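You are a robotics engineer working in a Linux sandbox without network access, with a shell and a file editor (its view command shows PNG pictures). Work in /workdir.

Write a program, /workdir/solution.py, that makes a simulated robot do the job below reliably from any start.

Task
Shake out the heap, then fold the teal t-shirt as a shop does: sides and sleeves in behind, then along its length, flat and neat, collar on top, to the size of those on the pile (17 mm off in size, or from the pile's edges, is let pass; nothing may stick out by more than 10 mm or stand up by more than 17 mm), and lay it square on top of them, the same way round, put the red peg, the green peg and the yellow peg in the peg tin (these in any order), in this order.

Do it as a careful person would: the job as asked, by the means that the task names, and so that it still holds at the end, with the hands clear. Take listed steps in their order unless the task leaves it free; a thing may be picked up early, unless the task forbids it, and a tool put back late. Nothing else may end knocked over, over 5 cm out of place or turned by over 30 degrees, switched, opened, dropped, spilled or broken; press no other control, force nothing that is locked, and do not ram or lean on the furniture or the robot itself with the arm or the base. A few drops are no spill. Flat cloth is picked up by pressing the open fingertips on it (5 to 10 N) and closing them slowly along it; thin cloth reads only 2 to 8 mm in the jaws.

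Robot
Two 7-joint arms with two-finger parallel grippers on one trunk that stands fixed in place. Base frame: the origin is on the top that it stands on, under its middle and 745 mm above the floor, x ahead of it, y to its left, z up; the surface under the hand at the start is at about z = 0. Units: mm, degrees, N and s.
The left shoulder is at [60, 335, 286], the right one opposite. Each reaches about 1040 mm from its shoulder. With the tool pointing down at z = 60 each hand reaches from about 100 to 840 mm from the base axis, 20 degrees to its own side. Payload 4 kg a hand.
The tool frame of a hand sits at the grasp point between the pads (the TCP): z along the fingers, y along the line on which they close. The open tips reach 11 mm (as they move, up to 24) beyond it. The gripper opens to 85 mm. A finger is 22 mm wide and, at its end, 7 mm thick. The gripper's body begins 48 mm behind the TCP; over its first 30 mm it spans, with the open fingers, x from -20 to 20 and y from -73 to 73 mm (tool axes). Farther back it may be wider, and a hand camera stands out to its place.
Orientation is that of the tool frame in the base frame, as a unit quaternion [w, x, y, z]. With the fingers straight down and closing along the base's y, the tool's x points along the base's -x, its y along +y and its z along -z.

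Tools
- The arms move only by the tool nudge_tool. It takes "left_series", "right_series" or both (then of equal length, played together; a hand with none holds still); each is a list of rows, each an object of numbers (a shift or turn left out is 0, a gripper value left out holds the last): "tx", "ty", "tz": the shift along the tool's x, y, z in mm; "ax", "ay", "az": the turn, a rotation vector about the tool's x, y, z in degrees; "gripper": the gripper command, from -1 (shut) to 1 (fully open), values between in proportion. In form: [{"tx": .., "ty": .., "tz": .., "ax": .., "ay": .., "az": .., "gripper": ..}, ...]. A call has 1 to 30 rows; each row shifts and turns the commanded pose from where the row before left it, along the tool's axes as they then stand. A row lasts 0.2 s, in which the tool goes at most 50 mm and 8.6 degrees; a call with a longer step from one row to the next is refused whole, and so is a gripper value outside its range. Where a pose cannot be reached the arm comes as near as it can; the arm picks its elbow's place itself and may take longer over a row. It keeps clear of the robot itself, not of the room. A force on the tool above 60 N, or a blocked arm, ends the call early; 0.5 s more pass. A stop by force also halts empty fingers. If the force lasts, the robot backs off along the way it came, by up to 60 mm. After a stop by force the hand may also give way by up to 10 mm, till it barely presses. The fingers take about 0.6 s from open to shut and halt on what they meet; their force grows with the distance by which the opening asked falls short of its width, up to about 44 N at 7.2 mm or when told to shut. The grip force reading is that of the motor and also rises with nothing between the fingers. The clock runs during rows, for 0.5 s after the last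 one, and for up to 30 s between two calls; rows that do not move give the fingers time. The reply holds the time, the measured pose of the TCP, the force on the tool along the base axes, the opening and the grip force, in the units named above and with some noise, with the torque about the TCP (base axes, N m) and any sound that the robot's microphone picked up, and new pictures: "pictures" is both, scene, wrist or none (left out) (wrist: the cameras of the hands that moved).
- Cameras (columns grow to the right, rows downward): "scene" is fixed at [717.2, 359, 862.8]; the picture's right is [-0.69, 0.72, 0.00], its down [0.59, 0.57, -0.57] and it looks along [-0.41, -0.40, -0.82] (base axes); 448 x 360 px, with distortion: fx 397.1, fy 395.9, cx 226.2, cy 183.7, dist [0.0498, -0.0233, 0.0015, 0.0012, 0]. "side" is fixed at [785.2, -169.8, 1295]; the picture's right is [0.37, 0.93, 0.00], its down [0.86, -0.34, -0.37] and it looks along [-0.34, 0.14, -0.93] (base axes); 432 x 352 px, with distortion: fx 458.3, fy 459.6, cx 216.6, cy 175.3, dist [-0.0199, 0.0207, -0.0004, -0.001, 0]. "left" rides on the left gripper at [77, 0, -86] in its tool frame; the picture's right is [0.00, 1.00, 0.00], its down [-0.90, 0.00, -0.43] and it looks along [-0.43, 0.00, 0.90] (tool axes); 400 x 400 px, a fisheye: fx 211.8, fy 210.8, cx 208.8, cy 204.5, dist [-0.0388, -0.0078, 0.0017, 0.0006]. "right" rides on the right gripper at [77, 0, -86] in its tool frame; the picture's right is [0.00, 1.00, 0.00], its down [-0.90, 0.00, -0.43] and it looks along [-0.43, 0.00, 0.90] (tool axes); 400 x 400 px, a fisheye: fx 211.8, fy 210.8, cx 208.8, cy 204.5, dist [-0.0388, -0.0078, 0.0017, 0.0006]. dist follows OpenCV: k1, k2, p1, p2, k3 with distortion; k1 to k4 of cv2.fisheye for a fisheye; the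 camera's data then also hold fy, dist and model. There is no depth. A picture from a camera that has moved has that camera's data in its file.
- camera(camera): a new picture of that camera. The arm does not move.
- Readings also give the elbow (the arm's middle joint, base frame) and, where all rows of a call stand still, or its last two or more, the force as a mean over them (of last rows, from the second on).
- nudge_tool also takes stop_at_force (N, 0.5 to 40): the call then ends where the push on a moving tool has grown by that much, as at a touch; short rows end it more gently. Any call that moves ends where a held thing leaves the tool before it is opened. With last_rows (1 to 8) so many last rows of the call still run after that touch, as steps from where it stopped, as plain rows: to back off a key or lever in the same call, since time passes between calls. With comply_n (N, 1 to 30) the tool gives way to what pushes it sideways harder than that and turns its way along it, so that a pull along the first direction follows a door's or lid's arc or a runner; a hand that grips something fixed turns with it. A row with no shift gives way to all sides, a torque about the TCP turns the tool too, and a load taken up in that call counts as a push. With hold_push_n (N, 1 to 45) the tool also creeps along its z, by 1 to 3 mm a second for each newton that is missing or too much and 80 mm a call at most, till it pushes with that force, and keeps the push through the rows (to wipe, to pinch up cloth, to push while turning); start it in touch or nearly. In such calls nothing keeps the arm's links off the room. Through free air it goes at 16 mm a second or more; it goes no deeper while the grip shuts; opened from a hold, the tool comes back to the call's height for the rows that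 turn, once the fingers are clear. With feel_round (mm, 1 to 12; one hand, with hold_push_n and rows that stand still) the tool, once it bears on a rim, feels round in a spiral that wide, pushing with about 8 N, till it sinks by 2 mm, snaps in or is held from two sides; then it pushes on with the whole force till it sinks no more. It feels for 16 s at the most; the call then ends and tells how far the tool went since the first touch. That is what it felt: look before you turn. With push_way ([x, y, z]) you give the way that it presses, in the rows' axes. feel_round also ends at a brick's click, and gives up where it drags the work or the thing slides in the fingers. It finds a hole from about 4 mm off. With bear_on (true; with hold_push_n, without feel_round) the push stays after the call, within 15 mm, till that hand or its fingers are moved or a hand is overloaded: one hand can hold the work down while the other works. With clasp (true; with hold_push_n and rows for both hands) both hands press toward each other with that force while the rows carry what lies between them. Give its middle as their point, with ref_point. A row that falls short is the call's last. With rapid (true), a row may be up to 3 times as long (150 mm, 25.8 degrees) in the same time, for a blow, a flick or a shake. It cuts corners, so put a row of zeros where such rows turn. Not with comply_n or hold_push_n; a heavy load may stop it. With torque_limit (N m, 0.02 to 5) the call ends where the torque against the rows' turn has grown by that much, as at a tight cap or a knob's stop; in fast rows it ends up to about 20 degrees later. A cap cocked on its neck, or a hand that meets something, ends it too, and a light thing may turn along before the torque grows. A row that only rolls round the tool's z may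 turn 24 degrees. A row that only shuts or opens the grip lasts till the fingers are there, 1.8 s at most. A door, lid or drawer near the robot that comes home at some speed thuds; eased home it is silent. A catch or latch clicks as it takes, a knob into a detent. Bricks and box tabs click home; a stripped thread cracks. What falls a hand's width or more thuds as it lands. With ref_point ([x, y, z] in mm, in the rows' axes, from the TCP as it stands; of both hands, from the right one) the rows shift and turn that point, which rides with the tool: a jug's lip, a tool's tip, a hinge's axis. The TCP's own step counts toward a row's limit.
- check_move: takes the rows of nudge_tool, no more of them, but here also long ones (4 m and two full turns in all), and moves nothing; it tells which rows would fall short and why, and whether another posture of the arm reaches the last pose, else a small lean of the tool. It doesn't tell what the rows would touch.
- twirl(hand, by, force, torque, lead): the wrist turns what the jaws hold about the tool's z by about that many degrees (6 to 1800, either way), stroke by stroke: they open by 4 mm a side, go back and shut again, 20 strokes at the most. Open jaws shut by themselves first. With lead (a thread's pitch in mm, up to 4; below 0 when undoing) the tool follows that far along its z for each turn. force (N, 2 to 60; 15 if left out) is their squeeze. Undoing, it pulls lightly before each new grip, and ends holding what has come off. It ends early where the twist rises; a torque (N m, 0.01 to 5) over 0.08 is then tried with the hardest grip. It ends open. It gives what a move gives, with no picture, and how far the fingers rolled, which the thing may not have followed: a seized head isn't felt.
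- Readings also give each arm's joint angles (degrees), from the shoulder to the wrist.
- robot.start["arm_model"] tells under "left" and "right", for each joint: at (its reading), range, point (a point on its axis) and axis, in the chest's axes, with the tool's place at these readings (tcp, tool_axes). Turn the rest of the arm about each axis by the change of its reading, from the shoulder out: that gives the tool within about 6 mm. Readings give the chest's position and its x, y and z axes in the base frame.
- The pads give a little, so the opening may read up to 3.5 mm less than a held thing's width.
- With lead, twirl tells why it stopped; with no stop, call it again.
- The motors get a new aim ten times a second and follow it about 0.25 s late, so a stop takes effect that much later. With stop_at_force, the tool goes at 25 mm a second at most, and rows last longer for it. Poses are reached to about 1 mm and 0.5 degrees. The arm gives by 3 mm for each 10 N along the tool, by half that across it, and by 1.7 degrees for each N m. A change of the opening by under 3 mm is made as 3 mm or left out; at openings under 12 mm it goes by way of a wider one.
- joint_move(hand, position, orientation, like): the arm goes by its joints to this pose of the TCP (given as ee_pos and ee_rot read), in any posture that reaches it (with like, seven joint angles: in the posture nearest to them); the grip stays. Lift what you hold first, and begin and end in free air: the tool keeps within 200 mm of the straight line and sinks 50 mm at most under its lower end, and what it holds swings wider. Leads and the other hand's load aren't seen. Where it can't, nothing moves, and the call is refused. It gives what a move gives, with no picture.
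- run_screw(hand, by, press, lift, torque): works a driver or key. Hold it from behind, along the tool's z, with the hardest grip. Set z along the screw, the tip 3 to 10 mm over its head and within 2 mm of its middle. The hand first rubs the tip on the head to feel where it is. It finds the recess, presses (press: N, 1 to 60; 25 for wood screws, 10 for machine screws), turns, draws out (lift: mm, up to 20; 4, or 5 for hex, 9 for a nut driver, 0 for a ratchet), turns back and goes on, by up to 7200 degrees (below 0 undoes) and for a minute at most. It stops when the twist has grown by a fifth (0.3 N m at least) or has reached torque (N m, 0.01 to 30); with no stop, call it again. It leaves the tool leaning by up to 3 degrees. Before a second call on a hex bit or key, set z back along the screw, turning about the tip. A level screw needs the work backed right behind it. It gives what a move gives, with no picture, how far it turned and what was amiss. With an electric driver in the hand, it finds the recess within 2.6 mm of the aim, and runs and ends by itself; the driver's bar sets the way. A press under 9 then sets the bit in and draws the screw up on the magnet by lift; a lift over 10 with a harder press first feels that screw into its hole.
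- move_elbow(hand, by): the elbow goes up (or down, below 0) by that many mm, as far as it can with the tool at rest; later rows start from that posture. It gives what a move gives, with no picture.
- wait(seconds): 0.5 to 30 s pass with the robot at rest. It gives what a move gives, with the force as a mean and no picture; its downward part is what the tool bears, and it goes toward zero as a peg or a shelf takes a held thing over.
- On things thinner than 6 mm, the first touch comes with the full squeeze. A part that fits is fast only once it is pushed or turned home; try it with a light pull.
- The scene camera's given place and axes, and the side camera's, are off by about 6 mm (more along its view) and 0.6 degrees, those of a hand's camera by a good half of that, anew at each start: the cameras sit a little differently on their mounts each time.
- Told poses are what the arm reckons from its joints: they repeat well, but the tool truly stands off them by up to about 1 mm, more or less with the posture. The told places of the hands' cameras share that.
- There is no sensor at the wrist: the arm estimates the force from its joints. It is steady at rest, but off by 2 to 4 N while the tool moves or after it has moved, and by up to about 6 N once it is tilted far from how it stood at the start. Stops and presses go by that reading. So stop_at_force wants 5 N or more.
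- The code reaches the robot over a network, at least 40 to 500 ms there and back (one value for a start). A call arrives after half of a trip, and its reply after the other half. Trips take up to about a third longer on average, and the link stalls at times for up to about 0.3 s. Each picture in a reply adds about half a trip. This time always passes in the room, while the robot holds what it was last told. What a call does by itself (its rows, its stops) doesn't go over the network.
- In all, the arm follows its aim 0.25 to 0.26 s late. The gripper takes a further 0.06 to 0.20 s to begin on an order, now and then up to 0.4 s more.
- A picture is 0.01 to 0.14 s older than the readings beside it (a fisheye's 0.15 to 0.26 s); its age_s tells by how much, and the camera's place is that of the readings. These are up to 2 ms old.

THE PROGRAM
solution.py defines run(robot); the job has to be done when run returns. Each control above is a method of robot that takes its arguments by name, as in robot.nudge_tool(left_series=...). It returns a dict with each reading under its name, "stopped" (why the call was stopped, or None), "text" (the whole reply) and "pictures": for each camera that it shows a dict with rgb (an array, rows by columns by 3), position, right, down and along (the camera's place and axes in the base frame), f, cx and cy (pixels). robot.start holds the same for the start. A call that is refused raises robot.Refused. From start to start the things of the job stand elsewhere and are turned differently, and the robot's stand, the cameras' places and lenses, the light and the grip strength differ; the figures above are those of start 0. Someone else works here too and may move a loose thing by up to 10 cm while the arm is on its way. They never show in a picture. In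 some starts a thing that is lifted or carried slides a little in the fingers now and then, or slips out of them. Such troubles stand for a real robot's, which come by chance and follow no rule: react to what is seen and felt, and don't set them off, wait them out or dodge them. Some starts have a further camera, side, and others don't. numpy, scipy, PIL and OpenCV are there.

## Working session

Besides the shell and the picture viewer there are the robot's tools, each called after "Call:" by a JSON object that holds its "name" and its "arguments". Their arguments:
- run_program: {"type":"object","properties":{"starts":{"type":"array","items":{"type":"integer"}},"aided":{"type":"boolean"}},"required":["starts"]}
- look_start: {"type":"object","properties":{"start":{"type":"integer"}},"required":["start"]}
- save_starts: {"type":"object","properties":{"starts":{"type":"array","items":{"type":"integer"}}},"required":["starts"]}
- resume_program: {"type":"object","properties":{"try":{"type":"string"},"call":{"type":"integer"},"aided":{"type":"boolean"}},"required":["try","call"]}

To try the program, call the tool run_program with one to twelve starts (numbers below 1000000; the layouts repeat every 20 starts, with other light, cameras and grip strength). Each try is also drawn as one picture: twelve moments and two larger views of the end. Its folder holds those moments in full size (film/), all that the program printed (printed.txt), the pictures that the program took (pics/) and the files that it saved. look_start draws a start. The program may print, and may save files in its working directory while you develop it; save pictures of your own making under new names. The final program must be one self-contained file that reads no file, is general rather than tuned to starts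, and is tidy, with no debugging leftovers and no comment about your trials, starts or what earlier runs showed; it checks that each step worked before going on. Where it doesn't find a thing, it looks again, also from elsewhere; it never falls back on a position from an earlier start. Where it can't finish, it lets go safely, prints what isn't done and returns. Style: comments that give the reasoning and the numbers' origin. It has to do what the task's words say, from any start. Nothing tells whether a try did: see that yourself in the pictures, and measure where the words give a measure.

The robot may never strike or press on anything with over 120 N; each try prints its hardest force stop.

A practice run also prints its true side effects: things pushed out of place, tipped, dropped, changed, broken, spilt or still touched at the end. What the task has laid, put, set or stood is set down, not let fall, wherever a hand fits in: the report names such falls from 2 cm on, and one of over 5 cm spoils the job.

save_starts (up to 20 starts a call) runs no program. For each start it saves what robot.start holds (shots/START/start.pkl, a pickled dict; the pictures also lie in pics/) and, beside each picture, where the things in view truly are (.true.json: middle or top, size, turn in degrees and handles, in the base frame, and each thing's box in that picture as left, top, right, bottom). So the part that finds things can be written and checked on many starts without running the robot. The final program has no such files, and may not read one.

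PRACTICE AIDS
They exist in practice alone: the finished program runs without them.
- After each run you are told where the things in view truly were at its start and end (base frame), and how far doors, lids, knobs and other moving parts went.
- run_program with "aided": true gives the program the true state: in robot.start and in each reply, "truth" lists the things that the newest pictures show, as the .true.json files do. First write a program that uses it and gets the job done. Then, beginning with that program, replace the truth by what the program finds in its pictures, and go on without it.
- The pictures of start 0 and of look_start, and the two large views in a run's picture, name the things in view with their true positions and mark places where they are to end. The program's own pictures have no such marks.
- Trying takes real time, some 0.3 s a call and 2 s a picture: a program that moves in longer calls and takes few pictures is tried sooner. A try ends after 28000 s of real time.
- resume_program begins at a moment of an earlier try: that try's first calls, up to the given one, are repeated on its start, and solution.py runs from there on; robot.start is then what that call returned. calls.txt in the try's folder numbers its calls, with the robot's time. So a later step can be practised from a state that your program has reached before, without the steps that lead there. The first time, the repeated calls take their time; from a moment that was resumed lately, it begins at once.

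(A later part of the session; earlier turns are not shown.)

```bash
cd /workdir && cat src/a_geometry.py src/b_arms.py
```

```text
import itertools
from contextlib import suppress

import cv2
import numpy as np
from scipy import ndimage, optimize
from scipy.spatial.transform import Rotation

HANDS = ('left', 'right')
SIDE = {'left': 1, 'right': -1}
OTHER = {'left': 'right', 'right': 'left'}
SHOULDER = {hand: np.array([60.0, 335 * SIDE[hand], 286]) for hand in HANDS}
PEGS = ('red', 'green', 'yellow')

# The shirt as it measures when it lies open (mm, from the middle of its hem).
WIDTH = 316.0        # across the body
LENGTH = 422.0       # to the two points of the neck
NECK = 55.0          # from the middle line to each of them
SLOPE = 0.47         # fall of the shoulders beyond them


class Trouble(Exception):
    """A step did not work; the message says which."""


class Missed(Trouble):
    """A pinch took no cloth, so the shirt still lies as it did."""


# ---------------------------------------------------------------- geometry

def unit(v):
    v = np.asarray(v, float)
    return v / (np.linalg.norm(v) + 1e-9)


def way(degrees):
    return np.array([np.cos(np.radians(degrees)), np.sin(np.radians(degrees))])


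def bearing(v):
    return float(np.degrees(np.arctan2(v[1], v[0])))


def wrap(degrees, period=360.0, middle=0.0):
    return (degrees - middle + period / 2) % period - period / 2 + middle


def turned(points, degrees):
    c, s = way(degrees)
    return np.asarray(points, float) @ np.array([[c, s], [-s, c]])


def pose(xy, z, heading=0.0, lean=(0.0, 0.0)):
    """A hand pose as six numbers that can be blended linearly.

    heading is the side of the tool on which the camera sits (the jaws close
    across it); lean is the way and angle by which the fingers leave the
    vertical. Blending headings never winds the wrist through its limit.
    """
    return np.array([xy[0], xy[1], z, heading, lean[0], lean[1]], float)


def attitude(p):
    return (Rotation.from_rotvec([p[5], -p[4], 0], degrees=True)
            * Rotation.from_euler('xz', [180, p[3]], degrees=True))


def pointing(p):
    return attitude(p).apply([0, 0, 1])


def shifted(p, dx=0.0, dy=0.0, dz=0.0):
    return p + np.array([dx, dy, dz, 0, 0, 0])


def tip_reach(opening):
    """How far the fingertips stand beyond the TCP: they swing on 57 mm links,
    from the given 11 mm when open to 24 mm when shut."""
    return np.sqrt(57.15 ** 2 - (opening / 2 - 5.3) ** 2) - 32.4


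def strain(hand, poses):
    """How far poses lie outside the arm's comfortable range (0 inside it).

    From the arm model: upper arm 421, forearm 314, wrist to TCP 310 mm. The
    elbow's limits keep the wrist 245 to 735 mm from the shoulder, and the wrist
    bends by 117 degrees at most. The other arm fills 230 mm round its shoulder.
    """
    poses = np.atleast_2d(poses)
    angle = np.linalg.norm(poses[:, 4:], axis=1, keepdims=True) + 1e-9
    tool = np.c_[poses[:, 4:] / angle * np.sin(np.radians(angle)), -np.cos(np.radians(angle))]
    wrist = poses[:, :3] - 310 * tool
    span = wrist - SHOULDER[hand]
    length = np.linalg.norm(span, axis=1)
    along = span / length[:, None]
    up = [0, 0, 1] - along * along[:, 2:]
    up /= np.linalg.norm(up, axis=1, keepdims=True) + 1e-9
    a = np.clip((421 ** 2 - 314 ** 2 + length ** 2) / (2 * length), 0, 421)
    forearm = span - a[:, None] * along - np.sqrt(421 ** 2 - a ** 2)[:, None] * up
    bend = np.degrees(np.arccos(np.clip(
        (forearm * tool).sum(1) / np.linalg.norm(forearm, axis=1), -1, 1)))
    return (np.maximum(0, length - 712) + np.maximum(0, 275 - length) + 3 * np.maximum(0, bend - 106)
            + np.maximum(0, 230 - np.linalg.norm(wrist - SHOULDER[OTHER[hand]], axis=1)))


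def unwound(hand, xy, heading, roll=158):
    """The nearest heading that keeps the wrist's roll off its end at 175 degrees."""
    ahead = bearing(np.asarray(xy)[:2] - SHOULDER[hand][:2])
    return float(np.clip(heading, ahead - roll, ahead + roll))


def eased(hand, p):
    """The pose with the least change of lean that the arm reaches well."""
    change = np.stack(np.meshgrid(*[np.arange(-60, 61, 3.0)] * 2), -1).reshape(-1, 2)
    poses = p + np.c_[np.zeros((len(change), 4)), change]
    return poses[np.argmin(2 * strain(hand, poses) + np.linalg.norm(change, axis=1))]


def tip_pose(hand, xy, z, heading, lean=(0.0, 0.0)):
    """The pose that has the shut fingertips at a place. Cloth takes a twist,
    so heading and lean give way where the arm needs it."""
    tip = np.r_[xy, z]
    p = pose(xy, z, unwound(hand, xy, heading), lean)
    p[:3] = tip - tip_reach(0) * pointing(p)
    p = eased(hand, p)
    p[:3] = tip - tip_reach(0) * pointing(p)
    return p


def tip_of(p):
    return p[:3] + tip_reach(0) * pointing(p)


# A hand as balls (x, y, z in its tool frame, radius): knuckles, body, wrist and camera.
BALLS = np.array([[0, 35, -45, 28], [0, -35, -45, 28], [0, 0, -110, 45], [0, 0, -180, 48], [0, 0, -250, 50],
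                  [0, 0, -310, 55], [80, 25, -100, 32], [80, -25, -100, 32]], float)


def gap(p, q):
    """The room between two hands."""
    a, b = (r[:3] + attitude(r).apply(BALLS[:, :3]) for r in (p, q))
    return (np.linalg.norm(a[:, None] - b, axis=-1) - BALLS[:, 3:] - BALLS[:, 3]).min()


class Frame:
    """Axes on the table: u along the heading, v to the left of it."""

    def __init__(self, origin, heading):
        self.origin = np.asarray(origin, float)
        self.heading = float(heading)

    def at(self, u, v):
        return self.origin + turned(np.stack(np.broadcast_arrays(u, v), -1), self.heading)

    def local(self, xy):
        return turned(np.asarray(xy)[..., :2] - self.origin, -self.heading)


# -------------------------------------------------------------------- arms

HOME = {hand: pose([400, SIDE[hand] * 440], 320) for hand in HANDS}


class Arms:
    """Turns lists of poses into rows, and keeps the latest readings."""

    def __init__(self, robot):
        self.robot = robot
        self.read = robot.start
        self.goal = {}
        self.aim = {}
        for hand in HANDS:
            # The last joint's reading tells which way round the heading is wound.
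            self.goal[hand] = pose((0, 0), 0, -SIDE[hand] * self.joints(hand)[6])
            self.resync(hand)

    def position(self, hand):
        return np.array(self.read[hand + '_ee_pos'], float)

    def rotation(self, hand):
        w, x, y, z = self.read[hand + '_ee_rot']
        return Rotation.from_quat([x, y, z, w])

    def joints(self, hand):
        return self.read[hand + '_joint angles']

    def opening(self, hand):
        return self.read[hand + '_gripper_width']

    def force(self, hand):
        return np.array(self.read[hand + '_wrist_force'], float)

    def resync(self, hand):
        """Take the measured pose as the one that the next rows start from."""
        position, rotation = self.position(hand), self.rotation(hand)
        self.aim[hand] = (position, rotation)
        tool = rotation.apply([0, 0, 1])
        lean = unit(tool[:2]) * np.degrees(np.arccos(np.clip(-tool[2], -1, 1)))
        upright = Rotation.from_rotvec([-lean[1], lean[0], 0], degrees=True) * rotation
        heading = wrap(bearing(upright.apply([1, 0, 0])), middle=self.goal[hand][3])
        self.goal[hand] = pose(position, position[2], heading, lean)

    def repose(self, hand, p):
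        """Go to p by the joints, elbow up and the wrist mid-range, if the robot finds a way."""
        x, y, z, w = attitude(p).as_quat()
        try:
            self.read = self.robot.joint_move(
                hand=hand, position=p[:3].tolist(), orientation=[w, x, y, z], like=[25, 25, 0, 95, 0, 65, 0])
        except self.robot.Refused:
            return False
        self.goal[hand] = p
        self.resync(hand)
        return not self.read['stopped']

    def untangle(self):
        """Bring both hands home when the arms are in each other's way. A joint
        move may sink by 50 mm, so it starts no lower than 170."""
        waiting = list(HANDS)
        for forward, aside, up in [(0, 0, 90), (0, 120, 40), (90, 0, 40), (-90, 60, 40)] * 2:
            for hand in waiting:
                p = shifted(self.goal[hand], forward, SIDE[hand] * aside, up)
                p[0], p[2] = np.clip(p[0], 220, 640), min(p[2], 420)
                with suppress(Trouble):
                    self.move({hand: [eased(hand, p)]})
            for hand in waiting * 2:
                if hand in waiting and self.goal[hand][2] > 170 and self.repose(hand, HOME[hand]):
                    waiting.remove(hand)
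            if not waiting:
                return
        raise Trouble('the arms are stuck')

    def travel(self, posts, pictures='none'):
        """Take empty hands to poses in free air, first up over all that is on the table."""
        def legs():
            return {hand: [eased(hand, shifted(self.goal[hand], dz=max(0, 150 - self.goal[hand][2]))), (post, 85)]
                    for hand, post in posts.items()}

        try:
            self.move(legs(), pictures=pictures)
        except Trouble:
            self.untangle()
            self.move(legs(), pictures=pictures)

    def plan(self, legs, step, twist):
        """The waypoints, a row apart, of legs that are played together:
        {hand: [pose or (pose, opening[, least rows])]}."""
        points = {hand: [(self.goal[hand], None)] for hand in legs}
        for i in range(max(map(len, legs.values()))):
            now = {}
            count = 1
            for hand, path in legs.items():
                start = points[hand][-1][0]
                leg = path[i] if i < len(path) else start
                p, opening, least = (leg + (1,))[:3] if isinstance(leg, tuple) else (leg, None, 1)
                turn = np.hypot(p[3] - start[3], np.linalg.norm(p[4:] - start[4:]))
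                count = max(count, least, np.linalg.norm(p[:3] - start[:3]) / step, turn / twist)
                now[hand] = (start, p, opening)
            count = int(np.ceil(count))
            for hand, (start, p, opening) in now.items():
                points[hand] += [(start + (p - start) * k / count, opening) for k in range(1, count + 1)]
        return {hand: path[1:] for hand, path in points.items()}

    def series(self, points):
        """Waypoints as the tool's arguments: steps along the tool's own axes."""
        series = {}
        for hand, path in points.items():
            position, rotation = self.aim[hand]
            rows = series[hand + '_series'] = []
            for p, opening in path:
                shift = rotation.inv().apply(p[:3] - position)
                turn = (rotation.inv() * attitude(p)).as_rotvec(degrees=True)
                position, rotation = p[:3], attitude(p)
                rows.append(dict(zip(('tx', 'ty', 'tz', 'ax', 'ay', 'az'), np.r_[shift, turn].round(3).tolist())))
                if opening is not None:
                    rows[-1]['gripper'] = float(np.clip(opening / 42.5 - 1, -1, 1))
        return series

    def reaches(self, legs):
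        """Whether the arms could play these legs from where they are."""
        return 'short by' not in self.robot.check_move(**self.series(self.plan(legs, 400, 60)))['text']

    def move(self, legs, step=46.0, loaded=False, pictures='none', **options):
        """Play legs together.

        Rows add to the commanded pose, not to the measured one. In free air
        the two agree, so the measured pose is taken over to shed drift; a
        loaded hand is bent away from its command, which is then kept. Falling
        short, or any stop but a touch that was asked for, is raised as Trouble.
        """
        points = self.plan(legs, step, 7.5)
        if pictures == 'wrist':
            # The arm lags by 0.25 s and the picture by as much again: stand still for it.
            points = {hand: path + path[-1:] * 2 for hand, path in points.items()}
        total = len(next(iter(points.values())))
        for i in range(0, total, 30):
            part = {hand: path[i:i + 30] for hand, path in points.items()}
            self.read = self.robot.nudge_tool(**self.series(part), **options,
                                              pictures=pictures if i + 30 >= total else 'none')
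            stopped = self.read['stopped']
            for hand, path in part.items():
                self.goal[hand] = path[-1][0]
                self.aim[hand] = (self.goal[hand][:3], attitude(self.goal[hand]))
            short = any(np.linalg.norm(self.position(hand) - self.goal[hand][:3]) > 12 for hand in legs)
            if stopped or short or not loaded:
                for hand in legs:
                    self.resync(hand)
            if stopped and 'stop_at_force' in options:
                break
            if stopped or short:
                raise Trouble('a move %s' % (stopped or 'fell short'))
        return self.read

    def insist(self, legs, **options):
        """A move that opens or shuts the jaws. The robot halts it when cloth
        shifts between them, so what is left of it is played again."""
        for _ in range(2):
            try:
                return self.move(legs, **options)
            except Trouble:
                if 'left the tool' not in (self.read['stopped'] or ''):
                    raise
                done = min(np.argmin([np.linalg.norm((leg[0] if isinstance(leg, tuple) else leg)[:3]
                                                     - self.position(hand)) for leg in path])
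                           for hand, path in legs.items())
                legs = {hand: path[done:] for hand, path in legs.items()}
        return self.move(legs, **options)

    def touch_down(self, hand, lowest):
        """Sink till the hand meets something, or its TCP is at the lowest height.
        At 12 mm a second the stop's delay adds 10 N; 6 N is above the reading's noise."""
        p = self.goal[hand]
        self.move({hand: [shifted(p, dz=lowest - p[2])]}, step=2.5, stop_at_force=6)
        return self.goal[hand]
```

```bash
cd /workdir && cat src/c_vision.py src/d_table.py
```

```text
# ------------------------------------------------------------------ vision

CELL = 2.0                       # mm a cell of the table map, about one pixel of a top view
MAP_X = np.arange(40, 800, CELL)
MAP_Y = np.arange(-760, 760, CELL)
MAP = np.stack(np.meshgrid(MAP_X, MAP_Y, indexing='ij'), -1)

# Hue range (degrees), least saturation and least value (of 255).
COLOURS = {
    'teal': (152, 208, 45, 18),
    'pink': (300, 346, 70, 40),
    'orange': (12, 27, 135, 70),
    'blue': (210, 245, 90, 35),
    'red': (347, 372, 110, 45),
    'green': (95, 151, 70, 35),
    'yellow': (36, 62, 135, 80),
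    'print': (43, 75, 90, 90),
}


def project(picture, points):
    """Pixels of base-frame points; far outside the picture where unseen."""
    d = np.asarray(points, float) - picture['position']
    x, y, z = d @ picture['right'], d @ picture['down'], d @ picture['along']
    k = picture.get('dist', np.zeros(5))
    if picture.get('model') == 'fisheye':
        r = np.hypot(x, y) + 1e-9
        t = np.arctan2(r, z)
        gain = t * np.polyval([k[3], k[2], k[1], k[0], 1], t * t) / r
        a, b, seen = x * gain, y * gain, t < 1.1
    else:
        seen = z > np.hypot(x, y)
        x, y = x / np.where(seen, z, 1e9), y / np.where(seen, z, 1e9)
        r2 = x * x + y * y
        gain = np.polyval([k[4], k[1], k[0], 1], r2)
        a = x * gain + 2 * k[2] * x * y + k[3] * (r2 + 2 * x * x)
        b = y * gain + k[2] * (r2 + 2 * y * y) + 2 * k[3] * x * y
    uv = np.stack([picture['f'] * a + picture['cx'],
                   picture.get('fy', picture['f']) * b + picture['cy']], -1)
    return np.where(seen[..., None], uv, -99.0)


def at_height(xy, z):
    xy = np.asarray(xy, float)
    return np.concatenate([xy, np.full(xy.shape[:-1] + (1,), float(z))], -1)


def balanced(picture):
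    """The picture with its colour cast taken out, judged by the table's wood,
    whose red, green and blue stand about as 100 : 83 : 66."""
    rgb = picture['rgb']
    h, s, v = hsv(rgb)
    wood = (h > 15) & (h < 64) & (s > 35) & (s < 135) & (v > 80) & (v < 250)
    if wood.sum() < 2000:
        return picture
    gain = np.array([100, 83, 66]) / np.median(rgb[wood], axis=0)
    gain = np.clip(gain / gain.mean(), 0.85, 1.15)
    return dict(picture, rgb=np.clip(rgb * gain, 0, 255).astype(np.uint8))


def corrected(picture, rotation, error):
    """A hand camera's picture with its place put right. error is by how much it
    displaces things 480 mm away (tool axes); the told errors of place and of
    axes weigh about the same there, so half is laid to each."""
    half = rotation.apply(error) / 2
    tilt = Rotation.from_rotvec(np.cross(half, rotation.apply([0, 0, 1])) / 480)
    axes = {name: tilt.apply(np.array(picture[name], float)) for name in ('right', 'down', 'along')}
    return dict(picture, position=picture['position'] - half, **axes)


def flatten(picture, z, grid=MAP):
    """The picture laid on the plane at height z, and where that is valid.

    A hand camera's own open fingers cover its picture from 0.15 rad below the
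    axis on, save a gap of 0.28 rad to either side.
    """
    uv = project(picture, at_height(grid, z)).astype(np.float32)
    u, v = uv[..., 0], uv[..., 1]
    rows, columns = picture['rgb'].shape[:2]
    valid = (u > 1) & (v > 1) & (u < columns - 2) & (v < rows - 2)
    if picture.get('model') == 'fisheye':
        below = (v - picture['cy']) / picture['f']
        aside = abs(u - picture['cx']) / picture['f']
        valid &= (below < 0.15) | ((aside < 0.26) & (below < 0.55))
    return cv2.remap(picture['rgb'], u, v, cv2.INTER_LINEAR), valid


def hsv(rgb):
    h, s, v = cv2.split(cv2.cvtColor(rgb, cv2.COLOR_RGB2HSV_FULL).astype(np.float32))
    return h * (360 / 256), s, v


def coloured(rgb, name):
    low, high, saturation, value = COLOURS[name]
    h, s, v = hsv(rgb)
    return ((h - low) % 360 <= high - low) & (s >= saturation) & (v >= value)


def wooden(rgb):
    h, s, v = hsv(rgb)
    return (h > 20) & (h < 64) & (s > 48) & (s < 138) & (v > 60)


def disc(radius):
    n = 2 * int(round(radius / CELL)) + 1
    return cv2.getStructuringElement(cv2.MORPH_ELLIPSE, (n, n))


def morph(mask, operation, radius):
    return cv2.morphologyEx(mask.astype(np.uint8), operation, disc(radius)) > 0


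def largest(mask):
    labels, count = ndimage.label(mask)
    if not count:
        return mask
    return labels == 1 + np.argmax(np.bincount(labels.ravel())[1:])


def outline(mask, grid=MAP):
    contours, _ = cv2.findContours(mask.astype(np.uint8), cv2.RETR_EXTERNAL, cv2.CHAIN_APPROX_NONE)
    c = max(contours, key=len)[:, 0]
    return grid[c[:, 1], c[:, 0]]


def signed_depth(mask):
    """How far each cell lies inside the mask (mm); below zero outside it."""
    inside, outside = (cv2.distanceTransform(m.astype(np.uint8), cv2.DIST_L2, 5) for m in (mask, ~mask))
    return (CELL * np.clip(np.where(mask, inside - 0.5, 0.5 - outside), -999, 999)).astype(np.float32)


def sample(field, xy):
    xy = np.asarray(xy, float)
    index = [(xy[..., 0] - MAP_X[0]) / CELL, (xy[..., 1] - MAP_Y[0]) / CELL]
    return ndimage.map_coordinates(field.astype(np.float32, copy=False), np.reshape(index, (2, -1)),
                                   output=float, order=1, mode='nearest').reshape(xy.shape[:-1])


def agreed(views, test):
    """Cells that pass the test in every view that shows them. What stands up
    is thrown a different way by each camera, so this keeps its footprint."""
    passed = np.logical_and.reduce([test(rgb) | ~valid for rgb, valid in views])
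    return passed & np.logical_or.reduce([valid for _, valid in views])


def tealness(rgb):
    """Share of cloth in a cell, up to scale: 0 lies midway between the wood's
    and the cloth's colour, so a blurred edge is cut at its middle."""
    r, g, b = cv2.split(rgb.astype(np.float32))
    return ((g + b) / 2 - r) / (r + g + b + 30)


def displacement(first, second):
    """By how much things lie shifted in the second of two pictures from one place."""
    (a, a_valid), (b, b_valid) = (flatten(picture, 20) for picture in (first, second))
    a, b = (cv2.GaussianBlur(tealness(rgb), (0, 0), 2.5) for rgb in (a, b))
    near = np.linalg.norm(MAP - first['position'][:2], axis=-1) < 300
    cells = morph(a_valid & b_valid & near, cv2.MORPH_ERODE, 30) & (np.hypot(*np.gradient(a)) > 0.004)
    if cells.sum() < 200:
        return np.zeros(2)
    return optimize.least_squares(lambda q: sample(b, MAP[cells] + q[:2]) - a[cells] + q[2] / 100,
                                  np.zeros(3), loss='soft_l1', f_scale=0.02).x[:2]


def relief(pictures, frame, floor):
    """The height of what lies round a frame's origin, in steps of 1 mm: at each
    cell the plane on which the grain of the cloth agrees best between the pictures."""
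    grid = frame.at(*np.meshgrid(np.arange(-135, 135.0), np.arange(-115, 115.0), indexing='ij'))
    levels = np.arange(floor - 15, floor + 65)
    scores = []
    for z in levels:
        grains = []
        for picture in pictures:
            rgb, valid = flatten(picture, z, grid)
            light = np.log(rgb.astype(np.float32).sum(-1) + 20)
            grain = cv2.GaussianBlur(light, (0, 0), 0.9) - cv2.GaussianBlur(light, (0, 0), 4)
            grains.append(valid * grain / np.sqrt(cv2.GaussianBlur(grain ** 2, (0, 0), 4) + 1e-5))
        scores.append(cv2.GaussianBlur(sum(a * b for a, b in itertools.combinations(grains, 2)), (0, 0), 5))
    heights = levels[ndimage.gaussian_filter1d(np.array(scores), 1, axis=0).argmax(0)]
    return grid, ndimage.median_filter(heights, 9)


class Shirt:
    """What a set of top views shows of the teal shirt, whose outline lies at about
    height z. It is cut from its background at a level of tealness."""

    def __init__(self, pictures, z=4.0, level=-0.02):
        self.views = [flatten(p, z) for p in pictures]
        core = agreed(self.views, lambda rgb: coloured(rgb, 'teal'))
        core = largest(morph(core, cv2.MORPH_OPEN, 3))
        near = morph(core, cv2.MORPH_DILATE, 5)
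        mask = core | (near & agreed(self.views, lambda rgb: tealness(rgb) > level))
        # The print on the chest is yellow, and may lie on the rim of a fold.
        hull = morph(mask, cv2.MORPH_CLOSE, 50)
        self.print = hull & np.logical_or.reduce(
            [coloured(rgb, 'print') & valid for rgb, valid in self.views])
        self.print = morph(self.print, cv2.MORPH_OPEN, 3)
        mask |= hull & morph(self.print, cv2.MORPH_DILATE, 22)
        self.mask = ndimage.binary_fill_holes(largest(morph(mask, cv2.MORPH_CLOSE, 3)))
        self.area = self.mask.sum() * CELL ** 2
        if self.area:
            self.rim = outline(self.mask)
            self.middle = MAP[self.mask].mean(0)
            self.depth = signed_depth(self.mask)

    def outward(self, xy, radius=30.0):
        """The way out of the cloth at a point of its rim."""
        close = self.mask & (np.linalg.norm(MAP - xy, axis=-1) < radius)
        return unit(xy - MAP[close].mean(0)) if close.any() else unit(xy - self.middle)

    def tips(self):
        """Corners of the outline, each with the share of cloth round it
        (0.5 on a straight edge, 0.25 at a right angle)."""
        kernel = disc(28).astype(np.float32)
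        share = sample(cv2.filter2D(self.mask.astype(np.float32), -1, kernel / kernel.sum()), self.rim)
        share = ndimage.gaussian_filter1d(share, 1.5, mode='wrap')
        best = (share == ndimage.minimum_filter1d(share, 25, mode='wrap')) & (share < 0.46)
        return [(self.rim[i], share[i]) for i in np.flatnonzero(best)]

    def edge(self, start, direction, reach=330.0):
        """How far from start the cloth last ends along a direction."""
        steps = np.arange(0, reach)
        depth = sample(self.depth, start + steps[:, None] * direction)
        inside = np.flatnonzero(depth > 0)
        return steps[inside[-1]] + min(depth[inside[-1]], 1.0) if len(inside) else 0.0

    def hem(self, expected=None):
        """The best fit of the body's lower end, a U of the hem and 150 mm of each
        side: its frame, its width and the mean miss in mm."""
        across = np.linspace(-0.46, 0.46, 15)
        up = np.linspace(15, 150, 10)

        def misses(q):
            frame = Frame(q[:2], q[2])
            rim = frame.at(np.r_[0 * across, up, up], q[3] * np.r_[across, 0 * up + 0.5, 0 * up - 0.5])
            # Nothing lies beside a hem's corners, as the sleeves do beside a fold across the chest.
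            beside = frame.at(up[:4], np.array([[1], [-1]]) * (q[3] / 2 + 30))
            return np.r_[sample(self.depth, rim), np.maximum(0, sample(self.depth, beside).ravel() + 15),
                         0.5 * (q[3] - np.clip(q[3], WIDTH - 25, WIDTH + 8))]

        guesses = []
        for heading in np.arange(0, 360, 6.0):
            u, v = turned(self.rim, -heading).T
            sides = v[(u > u.min() + 25) & (u < u.min() + 130)]
            if len(sides):
                origin = turned([np.percentile(u, 6), (sides.min() + sides.max()) / 2], heading)
                guesses.append(np.r_[origin, heading, WIDTH - 10])
        if expected:
            guesses = [np.r_[expected.origin, expected.heading, WIDTH - 10]]
        guesses.sort(key=lambda q: abs(misses(q)).mean())
        fits = [optimize.least_squares(misses, q, loss='soft_l1', f_scale=4, max_nfev=25).x for q in guesses[:4]]
        best = min(fits, key=lambda q: abs(misses(q)).mean())
        return Frame(best[:2], wrap(best[2])), best[3], abs(misses(best)).sum() / 36

    def spread_out(self, hem):
        """The best fit of the whole open shirt, sleeves aside, starting from its
        hem. Gives a frame whose u runs from the hem's middle to the neck's, and
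        the worst faults in mm."""
        across = np.linspace(-0.44, 0.44, 9)
        up = np.linspace(20, 215, 9)
        out = np.array([62, 78, 94, 110, 126])
        notch = np.array([-45, -25, 0, 25, 45])

        def misses(q):
            frame, (width, length, tilt, lopsided) = Frame(q[:2], q[2]), q[3:]
            top = np.r_[out, -out, notch]
            drop = np.r_[SLOPE * (out - NECK), SLOPE * (out - NECK), 17 * (1 - (notch / NECK) ** 2)]
            u = np.r_[tilt * across, up, up, length - drop + lopsided * top / WIDTH]
            v = np.r_[width * across, 0 * up + width / 2, 0 * up - width / 2, top]
            return sample(self.depth, frame.at(u, v))

        fit = optimize.least_squares(misses, np.r_[hem.origin, hem.heading, WIDTH, LENGTH, 0, 0],
                                     loss='soft_l1', f_scale=4, max_nfev=40)
        width, length, tilt, lopsided = fit.x[3:]
        faults = {'narrow': WIDTH - width, 'short': LENGTH - length, 'skew': max(abs(tilt), abs(lopsided)),
                  'ragged': np.sort(abs(fit.fun))[-4:].mean(), 'creased': 100 * self.creases()}
        return Frame(fit.x[:2], wrap(fit.x[2])), faults

    def creases(self):
        """The share of the cloth, 14 mm in from its rim, on which the shading
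        changes sharply: by over 1.1 % a millimetre."""
        inner = (self.depth > 14) & ~morph(self.print, cv2.MORPH_DILATE, 26)
        shares = []
        for rgb, valid in self.views:
            light = np.log(cv2.GaussianBlur(rgb[..., 1:].astype(np.float32).sum(-1), (0, 0), 1.8) + 10)
            steep = np.hypot(*np.gradient(light)) / CELL > 0.011
            if (inner & valid).any():
                shares.append(steep[inner & valid].mean())
        return float(np.mean(shares)) if shares else 1.0


def package(mask, heading=None):
    """Frame, length and width of a folded shirt. Its long sides give the heading;
    the collar's end is the one whose corners are cut by the shoulders."""
    rim = outline(mask)
    known = heading is not None
    if not known:
        box = cv2.boxPoints(cv2.minAreaRect(rim.astype(np.float32)))
        heading = bearing(max(box[1] - box[0], box[2] - box[1], key=np.linalg.norm))
    for _ in range(2):
        u, v = turned(rim, -heading).T
        flank = abs(u - (u.min() + u.max()) / 2) < 0.36 * np.ptp(u)
        lines = [np.polyfit(u[flank & side], v[flank & side], 1) for side in (v > v.mean(), v < v.mean())]
        heading += np.degrees(np.arctan(np.mean(lines, 0)[0]))
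    middle = (u.min() + u.max()) / 2
    left, right = (np.polyval(line, middle) for line in lines)
    frame = Frame(turned([middle, (left + right) / 2], heading), heading)
    if not known and frame.local(MAP[mask]).mean(0)[0] < 0:
        frame.heading += 180
    frame.heading = wrap(frame.heading)
    return frame, np.ptp(u) + CELL, left - right + CELL


class Table:
    """Where the top is bare, and where things stand up from it."""

    def __init__(self):
        self.bare = np.zeros(MAP.shape[:2], bool)
        self.tall = np.zeros(MAP.shape[:2], bool)
        self.known = np.zeros(MAP.shape[:2], bool)

    def update(self, pictures, shirt):
        """What the shirt hides stays as it was last seen; at first it is bare."""
        views = [flatten(p, 0) for p in pictures]
        seen = np.logical_or.reduce([valid for _, valid in views])
        bare = np.logical_or.reduce([wooden(rgb) & valid for rgb, valid in views])
        hidden = morph(shirt.mask | np.logical_or.reduce(
            [coloured(rgb, 'teal') & valid for rgb, valid in views]), cv2.MORPH_DILATE, 10)
        tall = np.zeros_like(bare)
        # The tray's rim, the pile and the tin, each laid on the plane of its top.
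        for name, z in (('orange', 60), ('pink', 50), ('blue', 44)):
            tops = agreed([flatten(p, z) for p in pictures], lambda rgb: coloured(rgb, name))
            tall |= ndimage.binary_fill_holes(morph(tops, cv2.MORPH_OPEN, 8))
        for name in PEGS:
            peg = np.logical_or.reduce([coloured(rgb, name) & valid for rgb, valid in views])
            bare &= ~morph(morph(peg, cv2.MORPH_OPEN, 2), cv2.MORPH_DILATE, 4)
        self.bare = np.where(hidden, self.bare | ~self.known, np.where(seen, bare & ~tall, self.bare))
        self.tall = np.where(seen & ~hidden, tall, self.tall)
        self.known |= seen
        free = largest(morph(morph(self.bare, cv2.MORPH_CLOSE, 2), cv2.MORPH_OPEN, 10))
        self.room = signed_depth(free)
        self.headroom = -signed_depth(self.tall)

    def cramped(self, xy, closing, opening):
        """By how many mm a hand that pinches here lacks room: for its fingertips
        on the bare top, and for its knuckles, 30 mm farther out, beside tall things."""
        frame = Frame(xy, closing)
        corners = np.array([[-1], [1]]), np.array([-11, 11])
        tips = frame.at(corners[0] * (opening / 2 + 7), corners[1])
        knuckles = frame.at(corners[0] * (opening / 2 + 30), corners[1] * 1.8)
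        return max(0, 4 - sample(self.room, tips).min(), 4 - sample(self.headroom, knuckles).min())

    def lane(self):
        """The frame at the hem's middle in which the open shirt has most room,
        collar away from the robot and as well within both arms' reach as may be."""
        u = np.array([-40, 0, 25, 90, 160, 230, 260, 310, 370, LENGTH])
        v = np.array([140, 160, 180, 160, 160, 160, 195, 205, 165, NECK])
        rim = np.c_[np.tile(u, 3), np.r_[v, -v, 0 * v]]
        origins = np.stack(np.meshgrid(np.arange(200, 291, 5.0), np.arange(-300, 301, 3.0)), -1).reshape(-1, 2)
        options = []
        for heading in np.arange(-15, 16, 3.0):
            points = origins[:, None] + turned(rim, heading)
            room = np.minimum(sample(self.room, points), sample(self.headroom, points) - 12)
            cost = ((np.maximum(0, 26 - room) ** 2).sum(1) + 0.5 * heading ** 2
                    + 0.04 * (290 - origins[:, 0]) ** 2 + 0.006 * origins[:, 1] ** 2)
            options.append((cost.min(), heading, origins[np.argmin(cost)]))
        _, heading, origin = min(options, key=lambda option: option[0])
        return Frame(origin, heading)
```

```bash
cd /workdir && cat src/e_cloth.py src/f_open.py
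```

```text
# ------------------------------------------------------------ handling cloth

class Spot:
    """A place to pinch: the point between the fingertips, the bearing out of
    the cloth along which they close, and how far that may be turned."""

    def __init__(self, xy, outward, opening=40.0, freedom=0.0, floor=0.5):
        self.xy, self.outward, self.opening = np.asarray(xy, float), outward, opening
        self.freedom, self.floor = freedom, floor

    def poses(self, hand, then=0.0, facing=None):
        """(cost, pose) with both fingertips on the floor, best first.

        The wrist must be free to turn by then degrees afterwards. The hand may
        lean only about the line of closing, else one fingertip would lift; less
        far towards the camera's side, where the camera would meet the table.
        """
        lean = np.arange(-30, 46, 3.0)
        c, s = way(lean)
        reach = tip_reach(self.opening)
        options = []
        for slew in np.arange(-self.freedom, self.freedom + 1, 15.0):
            for heading in wrap(self.outward + slew + np.array([90, 270])) if facing is None else [facing]:
                # The pad, 22 mm wide, lands on its corner when it leans.
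                poses = np.c_[self.xy - np.outer((reach - 8) * s, way(heading)), self.floor + reach * c + 11 * abs(s),
                              0 * lean + heading, np.outer(lean, way(heading))]
                wound = abs(heading + then + 25 * SIDE[hand])
                cost = (abs(lean) + 2 * strain(hand, poses) + 0.4 * abs(slew) + 0.03 * abs(heading + then / 2)
                        + 2 * max(0, wound - 135) + 6 * abs(heading - unwound(hand, self.xy, heading, 150)))
                options.append((cost.min(), poses[cost.argmin()]))
        return sorted(options, key=lambda option: option[0])


def pinch_poses(spots, then=0.0):
    """The cost and the poses of the best pinches that keep the hands 35 mm apart."""
    options = []
    for choice in itertools.product(*(spot.poses(hand, then) for hand, spot in spots.items())):
        costs, poses = zip(*choice)
        crowded = max(0, 35 - gap(*poses)) if len(poses) == 2 else 0
        options.append((sum(costs) + 8 * crowded, dict(zip(spots, poses))))
    return min(options, key=lambda option: option[0])


def wiped(hand, p, wipe):
    """Poses that draw the fingertips along the cloth from p, and then lift them."""
    tip = tip_of(p)
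    out = tip_pose(hand, tip[:2] + wipe, tip[2], p[3], p[4:])
    return out, eased(hand, shifted(out, dz=70))


def together(path):
    """Poses of both hands, one pair after the other, as legs."""
    return {hand: [poses[hand] for poses in path] for hand in path[0]}


class Hands:
    """Looking, pinching, carrying and letting go."""

    def __init__(self, robot):
        self.robot = robot
        self.arms = Arms(robot)
        self.table = Table()
        self.lane = None
        self.shirt = None
        self.pictures = []
        self.errors = {hand: np.zeros(3) for hand in HANDS}

    def photo(self, hand):
        return corrected(balanced(self.arms.read['pictures'][hand]), self.arms.rotation(hand), self.errors[hand])

    def calibrate(self, y):
        """Turned about the upright through its own lens, a hand camera must see
        the same table. By how much it does not, tells how far off it sits."""
        shots, turns = [], []
        for heading in (55, -55):
            self.arms.travel({hand: pose([465, y + SIDE[hand] * 115] - 77 * way(heading), 400, heading)
                              for hand in HANDS}, 'wrist')
            shots.append({hand: self.photo(hand) for hand in HANDS})
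            turns.append(attitude(pose((0, 0), 0, heading)).as_matrix()[:2, :2])
        for hand in HANDS:
            error = np.linalg.solve(turns[1] - turns[0], displacement(shots[0][hand], shots[1][hand]))
            if np.linalg.norm(error) < 16:
                self.errors[hand][:2] += error

    def look(self, y=None, z=4.0):
        """Both hand cameras from 400 mm up: each sees the whole lane past its fingers."""
        arms = self.arms
        y = self.lane.at(LENGTH / 2, 0)[1] if y is None else y
        posts = {hand: eased(hand, pose([390, y + SIDE[hand] * 135], 400)) for hand in HANDS}
        arms.travel(posts, 'wrist')
        self.pictures = [self.photo(hand) for hand in HANDS]
        for hand in HANDS:
            # The upper arm's roll creeps from move to move, till the elbows get in the way.
            if abs(arms.joints(hand)[2]) > 20:
                arms.repose(hand, posts[hand])
        self.shirt = Shirt(self.pictures, z)
        self.table.update(self.pictures, self.shirt)

    def view_from_above(self, xy, z):
        """The right hand's picture, with its camera over xy and its TCP at height z."""
        self.arms.travel({'right': eased('right', pose(xy - [70, 0], z))}, 'wrist')
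        self.picture = self.photo('right')
        return self.picture

    def park(self, hand):
        self.arms.travel({hand: HOME[hand]})

    def pinch(self, spots, then=0.0, pinned=1.0, least=0.8):
        """Press the open fingertips on the cloth and shut them along it.

        Pinned, the hand moves in as the jaws shut, so that the inner finger
        stands still and the cloth behind it is not dragged.
        """
        arms = self.arms
        poses = pinch_poses(spots, then)[1]
        arms.move({hand: [(shifted(p, dz=130), spots[hand].opening), shifted(p, dz=14)]
                   for hand, p in poses.items()})
        free = {hand: arms.force(hand)[2] for hand in poses}
        arms.move({hand: [(p, None, 2)] for hand, p in poses.items()}, loaded=True)
        legs = {}
        for hand, spot in spots.items():
            # The arm gives 0.3 mm a newton; 5 to 10 N are wanted.
            push = arms.force(hand)[2] - free[hand]
            p = shifted(poses[hand], dz=0.3 * (max(push, 0) - np.clip(push, 4, 8)))
            closing = way(wrap(p[3] + 90, 180, middle=spot.outward))
            legs[hand] = []
            for left in (0.8, 0.6, 0.4, 0.2, 0.0):
                inward = -closing * (1 - left) * (spot.opening / 2 - 2) * pinned
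                rise = tip_reach(left * spot.opening) - tip_reach(spot.opening)
                legs[hand].append((shifted(p, *inward, rise), left * spot.opening))
            legs[hand].append((legs[hand][-1][0], 0, 3))
        arms.insist(legs, loaded=True)
        for hand in spots:
            if not self.holding(hand) or arms.opening(hand) < least:
                raise Missed('the %s hand got too little cloth' % hand)
        return {hand: arms.goal[hand] for hand in spots}

    def holding(self, hand):
        """Empty jaws read 0; cloth reads 2 to 8 mm, a wad of it more."""
        return 0.8 < self.arms.opening(hand) < 27

    def check_grip(self):
        for hand in HANDS:
            if not self.holding(hand):
                raise Trouble('the cloth has slipped from the %s hand' % hand)

    def release(self, hands=HANDS, opening=34, wipe=None):
        """Open, and draw the fingers out along themselves. A pinch leaves a ridge;
        a wipe (mm, out of the cloth) strokes it flat with the inner finger."""
        legs = {}
        for hand in hands:
            p = self.arms.goal[hand]
            if wipe is None:
                out = shifted(p, *(-45 * pointing(p)))
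                legs[hand] = [(shifted(p, dz=2), opening), (shifted(p, dz=4), opening, 2), out,
                              eased(hand, shifted(out, dz=45))]
            else:
                out, up = wiped(hand, p, wipe)
                legs[hand] = [(shifted(p, dz=2), opening), (shifted(p, *(4 * unit(wipe)), 1), opening, 2),
                              (out, opening, 4), up]
        self.arms.insist(legs)

    def pair(self, u, v, z, half, headings, turn=0.0, lean=0.0):
        """Poses with the fingertips round a point of the lane, half to each side of it.
        With turn 0 they stand abreast; lean sets the wrists apart."""
        line = way(self.lane.heading + 90 + turn)
        poses = {}
        for hand in HANDS:
            xy = self.lane.at(u, v) + SIDE[hand] * half * line
            poses[hand] = tip_pose(hand, xy, z, unwound(hand, xy, headings[hand], 145), -SIDE[hand] * lean * line)
        return poses

    def carry(self, path, **options):
        self.arms.move(together(path), **options)

    def abandon(self):
        """After a mishap: lay down in the lane whatever the hands still hold."""
        arms = self.arms
        for _ in range(3):
            try:
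                held = [hand for hand in HANDS if self.holding(hand)]
                if any(tip_of(arms.goal[hand])[2] > 50 for hand in held):
                    self.carry([{hand: eased(hand, shifted(p, dz=max(0, 300 - p[2]))) for hand, p in arms.goal.items()}])
                    headings = {hand: np.clip(arms.goal[hand][3], -90, 90) for hand in HANDS}
                    if len(held) == 2:
                        half = np.linalg.norm(arms.position('left') - arms.position('right')) / 2
                        path = [self.pair(u, 0, z, np.clip(half, 70, 140), headings) for u, z in ((340, 460), (20, 12))]
                    else:
                        side = SIDE[held[0]]
                        path = [self.pair(u, -side * 150, z, 150, headings) for u, z in ((340, 490), (20, 12))]
                        idle = OTHER[held[0]]
                        path[1][idle] = path[0][idle]
                    self.carry(path)
                if held:
                    self.release(held)
                return
            except Trouble as trouble:
                print(trouble)


# -------------------------------------------------------- opening the shirt

HOIST = 170.0        # how far up the lane the shirt is shaken
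HIGH = 475.0         # and how high: clear of the table, by any two corners


class Opener(Hands):
    """Brings the shirt from any lie to open, face down, collar away."""

    def open_shirt(self):
        ends = None          # where the hands last let go
        swap = None          # the hem's frame, if it was laid down for the hands to change places
        tried = []           # corners that gave no hold
        history = []
        for count in range(V.get('passes', 20)):
            shirt = self.shirt
            try:
                hem, width, miss = shirt.hem(swap)
                frame, faults = shirt.spread_out(hem)
                whole = miss < 7 and faults['short'] < 70
                face = 'front' if shirt.print.sum() * CELL ** 2 > 500 else 'back'
                ready = whole and face == 'back' and self.in_lane(frame)
                # A fault that many passes have not cured is let pass.
                leeway = 1 + 0.15 * max(0, count - 7)
                flat = all(faults[name] < leeway * limit for name, limit in FLAT.items())
                print('lie', round(miss, 1), {k: round(v) for k, v in faults.items()}, face, whole, ready, flat)
                if ready and flat and (history[-1:] == ['shoulders'] or not V.get('shoulders')):
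                    return frame
                stuck = history[-4:] == ['hem'] * 4
                spots = [self.corner_spot(hem, width, side) for side in (1, -1)]
                # Each pass frees the end that hangs, and keeps the folds of the end that it holds.
                if ready and history[-1:] == ['hem'] and self.shoulder_spots(frame):
                    history.append('shoulders')
                    ends, swap = self.shoulder_pass(self.shoulder_spots(frame)), None
                elif all(spots) and miss < (14 if swap else 6.5) and not stuck:
                    history.append('hem')
                    crossed = face == 'front' if whole else None
                    if swap:
                        crossed = np.linalg.norm(spots[0].xy - ends[0]) < np.linalg.norm(spots[1].xy - ends[0])
                    ends, swap = self.hem_pass(hem, spots, crossed)
                else:
                    history.append('tips')
                    spots = self.tip_spots(ends, tried)
                    tried += [spot.xy for spot in spots.values()]
                    ends, swap, tried = self.tip_pass(spots), None, []
            except Trouble as trouble:
                print(trouble)
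                if not isinstance(trouble, Missed):
                    ends = swap = None
                self.abandon()
            self.look()
        raise Trouble('the shirt would not lie open')

    def in_lane(self, frame):
        ends = self.lane.local(frame.at([0, LENGTH], 0))
        return abs(ends[:, 1]).max() < 50 and abs(ends[0, 0]) < 55

    def corner_spot(self, hem, width, side):
        """Across the hem, 14 mm in from the side seam, so that both layers come."""
        u, v = hem.local(self.shirt.rim).T
        near = np.hypot(u, v - side * width / 2) < 90
        corner = np.argmax(np.where(near, side * v - u, -999))
        for inward in range(14, 45, 6) if near.any() else ():
            start = hem.at(u[corner] + 60, v[corner] - side * inward)
            edge = self.shirt.edge(start, -way(hem.heading), 90)
            spot = Spot(start - (edge - 10) * way(hem.heading), hem.heading + 180, freedom=30)
            if not self.table.cramped(spot.xy, spot.outward, spot.opening):
                return spot
        return None

    def hem_pass(self, hem, spots, wanted):
        """Lift by the hem, shake, and lay down again towards the robot.

        The face on top stays on top if the left hand has the hem's left corner,
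        and is turned under if the hands are crossed over. Where the wrong face
        would come up, the hem is laid down a quarter turn on instead, so that
        the hands can change places.
        """
        options = []
        for crossed in (False, True):
            held = dict(zip(HANDS, spots[::-1] if crossed else spots))
            then = wrap(self.lane.heading - hem.heading + 180 * crossed)
            wrong = wanted is not None and crossed != wanted
            options.append((pinch_poses(held, then)[0] + 8 * max(0, abs(then) - 110) + 150 * wrong, held, then, wrong))
        _, held, then, wrong = min(options, key=lambda option: option[0])
        grips = self.pinch(held, then, pinned=V.get('hem_pinned', 0.5), least=2.3)
        headings = {hand: grips[hand][3] + then for hand in HANDS}
        half = WIDTH / 2 - 15
        self.hoist(grips, half - 4, headings)
        picture = self.shake(half - 4, headings)
        self.keep_picture('hanging', picture)
        print('hem pass', round(then), wanted, wrong, self.print_shows(picture))
        if wrong or (wanted is None and self.print_shows(picture)):
            return self.lay_across(half, headings)
        # The shoulders come down 50 mm beyond their place, so that they are dragged flat.
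        self.carry([self.pair(LENGTH + V.get('beyond', 65), 0, 410, half, headings, lean=15), self.pair(100, 0, 40, half, headings),
                    self.pair(25, 0, 9, half, headings), self.pair(25, 0, 6, half - 2, headings)])
        return self.let_lie(-way(self.lane.heading)), None

    def print_shows(self, picture):
        """Whether the print is seen on the far face of the hanging shirt, which would come up."""
        v, z = np.meshgrid(np.arange(-130, 130, CELL), np.arange(70, 330, CELL))
        uv = project(picture, np.dstack([self.lane.at(HOIST, v), z])).astype(np.float32)
        rgb = cv2.remap(picture['rgb'], uv[..., 0], uv[..., 1], cv2.INTER_LINEAR)
        within = ndimage.binary_fill_holes(morph(coloured(rgb, 'teal'), cv2.MORPH_CLOSE, 8))
        return (coloured(rgb, 'print') & within).sum() * CELL ** 2 > 400

    def shoulder_spots(self, frame):
        spots = {}
        for hand in HANDS:
            start = frame.at(300, SIDE[hand] * V.get('shoulder_v', 125))
            edge = self.shirt.edge(start, way(frame.heading), 150)
            spots[hand] = Spot(start + (edge - 10) * way(frame.heading), frame.heading, freedom=15)
        return None if any(self.table.cramped(s.xy, s.outward, s.opening) for s in spots.values()) else spots

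    def shoulder_pass(self, spots):
        grips = self.pinch(spots, pinned=0.5)
        headings = {hand: grips[hand][3] for hand in HANDS}
        half = np.linalg.norm(spots['left'].xy - spots['right'].xy) / 2
        self.hoist(grips, half - 3, headings)
        self.shake(half - 3, headings)
        return self.lay_away(half, headings, 365, wipe=True)

    def tip_spots(self, ends, tried):
        """Two sharp corners far apart. After a lay that showed no hem, one of them
        lies well off the line by which the shirt hung, so that the next lay differs."""
        shirt = self.shirt
        found = []
        places = shirt.tips() + [(xy, 0.62) for xy in shirt.rim[::20]]
        for xy, share in places:
            outward = shirt.outward(xy)
            for bite in (14, 24):
                spot = Spot(xy - bite * outward, bearing(outward), freedom=15)
                if not self.table.cramped(spot.xy, spot.outward, spot.opening):
                    again = sum(np.linalg.norm(spot.xy - old) < 12 for old in tried)
                    found.append((spot, 400 * share + bite + 40 * again, {hand: spot.poses(hand)[0][0] for hand in HANDS}))
                    break
        options = []
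        for left, left_cost, left_reach in found:
            for right, right_cost, right_reach in found:
                span = left.xy - right.xy
                distance, aslant = np.linalg.norm(span), abs(wrap(bearing(span) - 90))
                # Hands in file need more room than hands abreast.
                if distance < 150 + 2 * max(0, aslant - 45) or aslant > 100:
                    continue
                cost = (left_cost + right_cost + 0.7 * (left_reach['left'] + right_reach['right'])
                        - min(distance, 330) + 0.2 * aslant)
                if ends is not None:
                    off = abs(Frame(ends[0], bearing(ends[1] - ends[0])).local([left.xy, right.xy])[:, 1])
                    cost += -min(off.max(), 170) + 0.5 * off.min()
                options.append((cost, {'left': left, 'right': right}))
        for _, spots in sorted(options, key=lambda option: option[0])[:12]:
            poses = pinch_poses(spots)[1]
            if gap(*poses.values()) > 20 and self.arms.reaches(together([
                    {hand: shifted(p, dz=dz) for hand, p in poses.items()} for dz in (130, 0)])):
                return spots
        raise Trouble('no two corners of the shirt can be reached')

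    def tip_pass(self, spots):
        """Lift by two corners, draw them apart till the cloth is taut, shake, lay down."""
        grips = self.pinch(spots, pinned=0.3)
        half = np.linalg.norm(grips['left'][:2] - grips['right'][:2]) / 2
        headings = dict.fromkeys(HANDS, self.lane.heading)
        self.hoist(grips, half, headings)

        def pull():
            return (self.arms.force('right') - self.arms.force('left'))[:2] @ way(self.lane.heading + 90) / 2

        # No two points of the shirt lie more than 540 mm apart; it stretches by 3 mm a newton.
        while pull() < 4 and half < 265:
            half += 25 if half < 190 else 15
            self.carry([self.pair(HOIST, 0, HIGH, half, headings, lean=15)], loaded=True)
            self.check_grip()
        half -= 6 + np.clip(1.6 * (pull() - 2.5), 0, 20)
        print('half', half)
        self.shake(half, headings)
        # A wide span is from sleeve to sleeve, and the hem hangs 340 mm below it.
        return self.lay_away(half, headings, 340 if half > 175 else 420)

    def hoist(self, grips, half, headings):
        self.carry([{hand: shifted(p, dz=45) for hand, p in grips.items()},
                    self.pair(HOIST, 0, HIGH, half, headings, lean=15)])
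        self.check_grip()

    def shake(self, half, headings):
        self.carry([self.pair(HOIST, 0, HIGH + dz, half, headings, lean=15) for dz in (0, -80, 20, -80, 20, 0)],
                   step=140, rapid=True, pictures='scene')
        self.check_grip()
        return balanced(self.arms.read['pictures']['scene'])

    def lay_away(self, half, headings, hanging, wipe=False):
        """Up the lane. The lower edge comes down at a flat angle, which keeps it
        from curling; nearer than x = 185 the cloth would swing against the trunk."""
        first, last = max(-80, 185 - self.lane.origin[0]), min(hanging + 20, LENGTH - 35)
        spans = np.arange(half, 60, -5)
        room = sample(self.table.room, self.lane.at(np.array([[[last]], [[last - 70]]]), np.array([[1], [-1]]) * spans))
        fits = spans[room.min((0, 1)) > 28]
        narrow = fits[0] if len(fits) else min(half, 130)
        self.carry([self.pair(first, 0, hanging + 25, half, headings, lean=15),
                    self.pair(first + 190, 0, hanging - 100, half, headings, lean=8),
                    self.pair(last - 120, 0, 110, half, headings),
                    self.pair(last - 35, 0, 30, narrow, headings), self.pair(last, 0, 7, narrow - 2, headings)])
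        return self.let_lie(way(self.lane.heading) if wipe else None)

    def across(self, half, headings, turn):
        """The way to lay the hem along the lane, on the side nearer to both arms.
        The arms pass each other only low down, so the turn is ended there."""
        side = -1 if self.lane.at(HOIST, 0)[1] > 0 else 1
        stations = ((-60, 440, 0.4), (-120, 240, 0.9), (80, 35, 1.0), (105, 7, 1.0))
        return side, [self.pair(165, side * v, z, half, {hand: headings[hand] + share * turn for hand in HANDS}, share * turn)
                      for v, z, share in stations]

    def lay_across(self, half, headings):
        for turn in (-90, 90) if self.lane.at(HOIST, 0)[1] > 0 else (90, -90):
            side, path = self.across(half, headings, turn)
            if self.arms.reaches(together(path)):
                break
        self.carry(path)
        ends = self.let_lie(side * way(self.lane.heading + 90), 22)
        return ends, Frame(np.mean(ends, 0), self.lane.heading - 90 * side)

    def let_lie(self, outward, wipe=45):
        ends = [self.arms.position(hand)[:2] for hand in HANDS]
        self.release(wipe=None if outward is None or V.get('no_wipe') else wipe * outward)
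        return ends


# The most that an open shirt may be amiss: in mm, and the share of it that is creased.
FLAT = {'narrow': 14, 'short': 14, 'skew': 25, 'ragged': 11, 'creased': 9}
```

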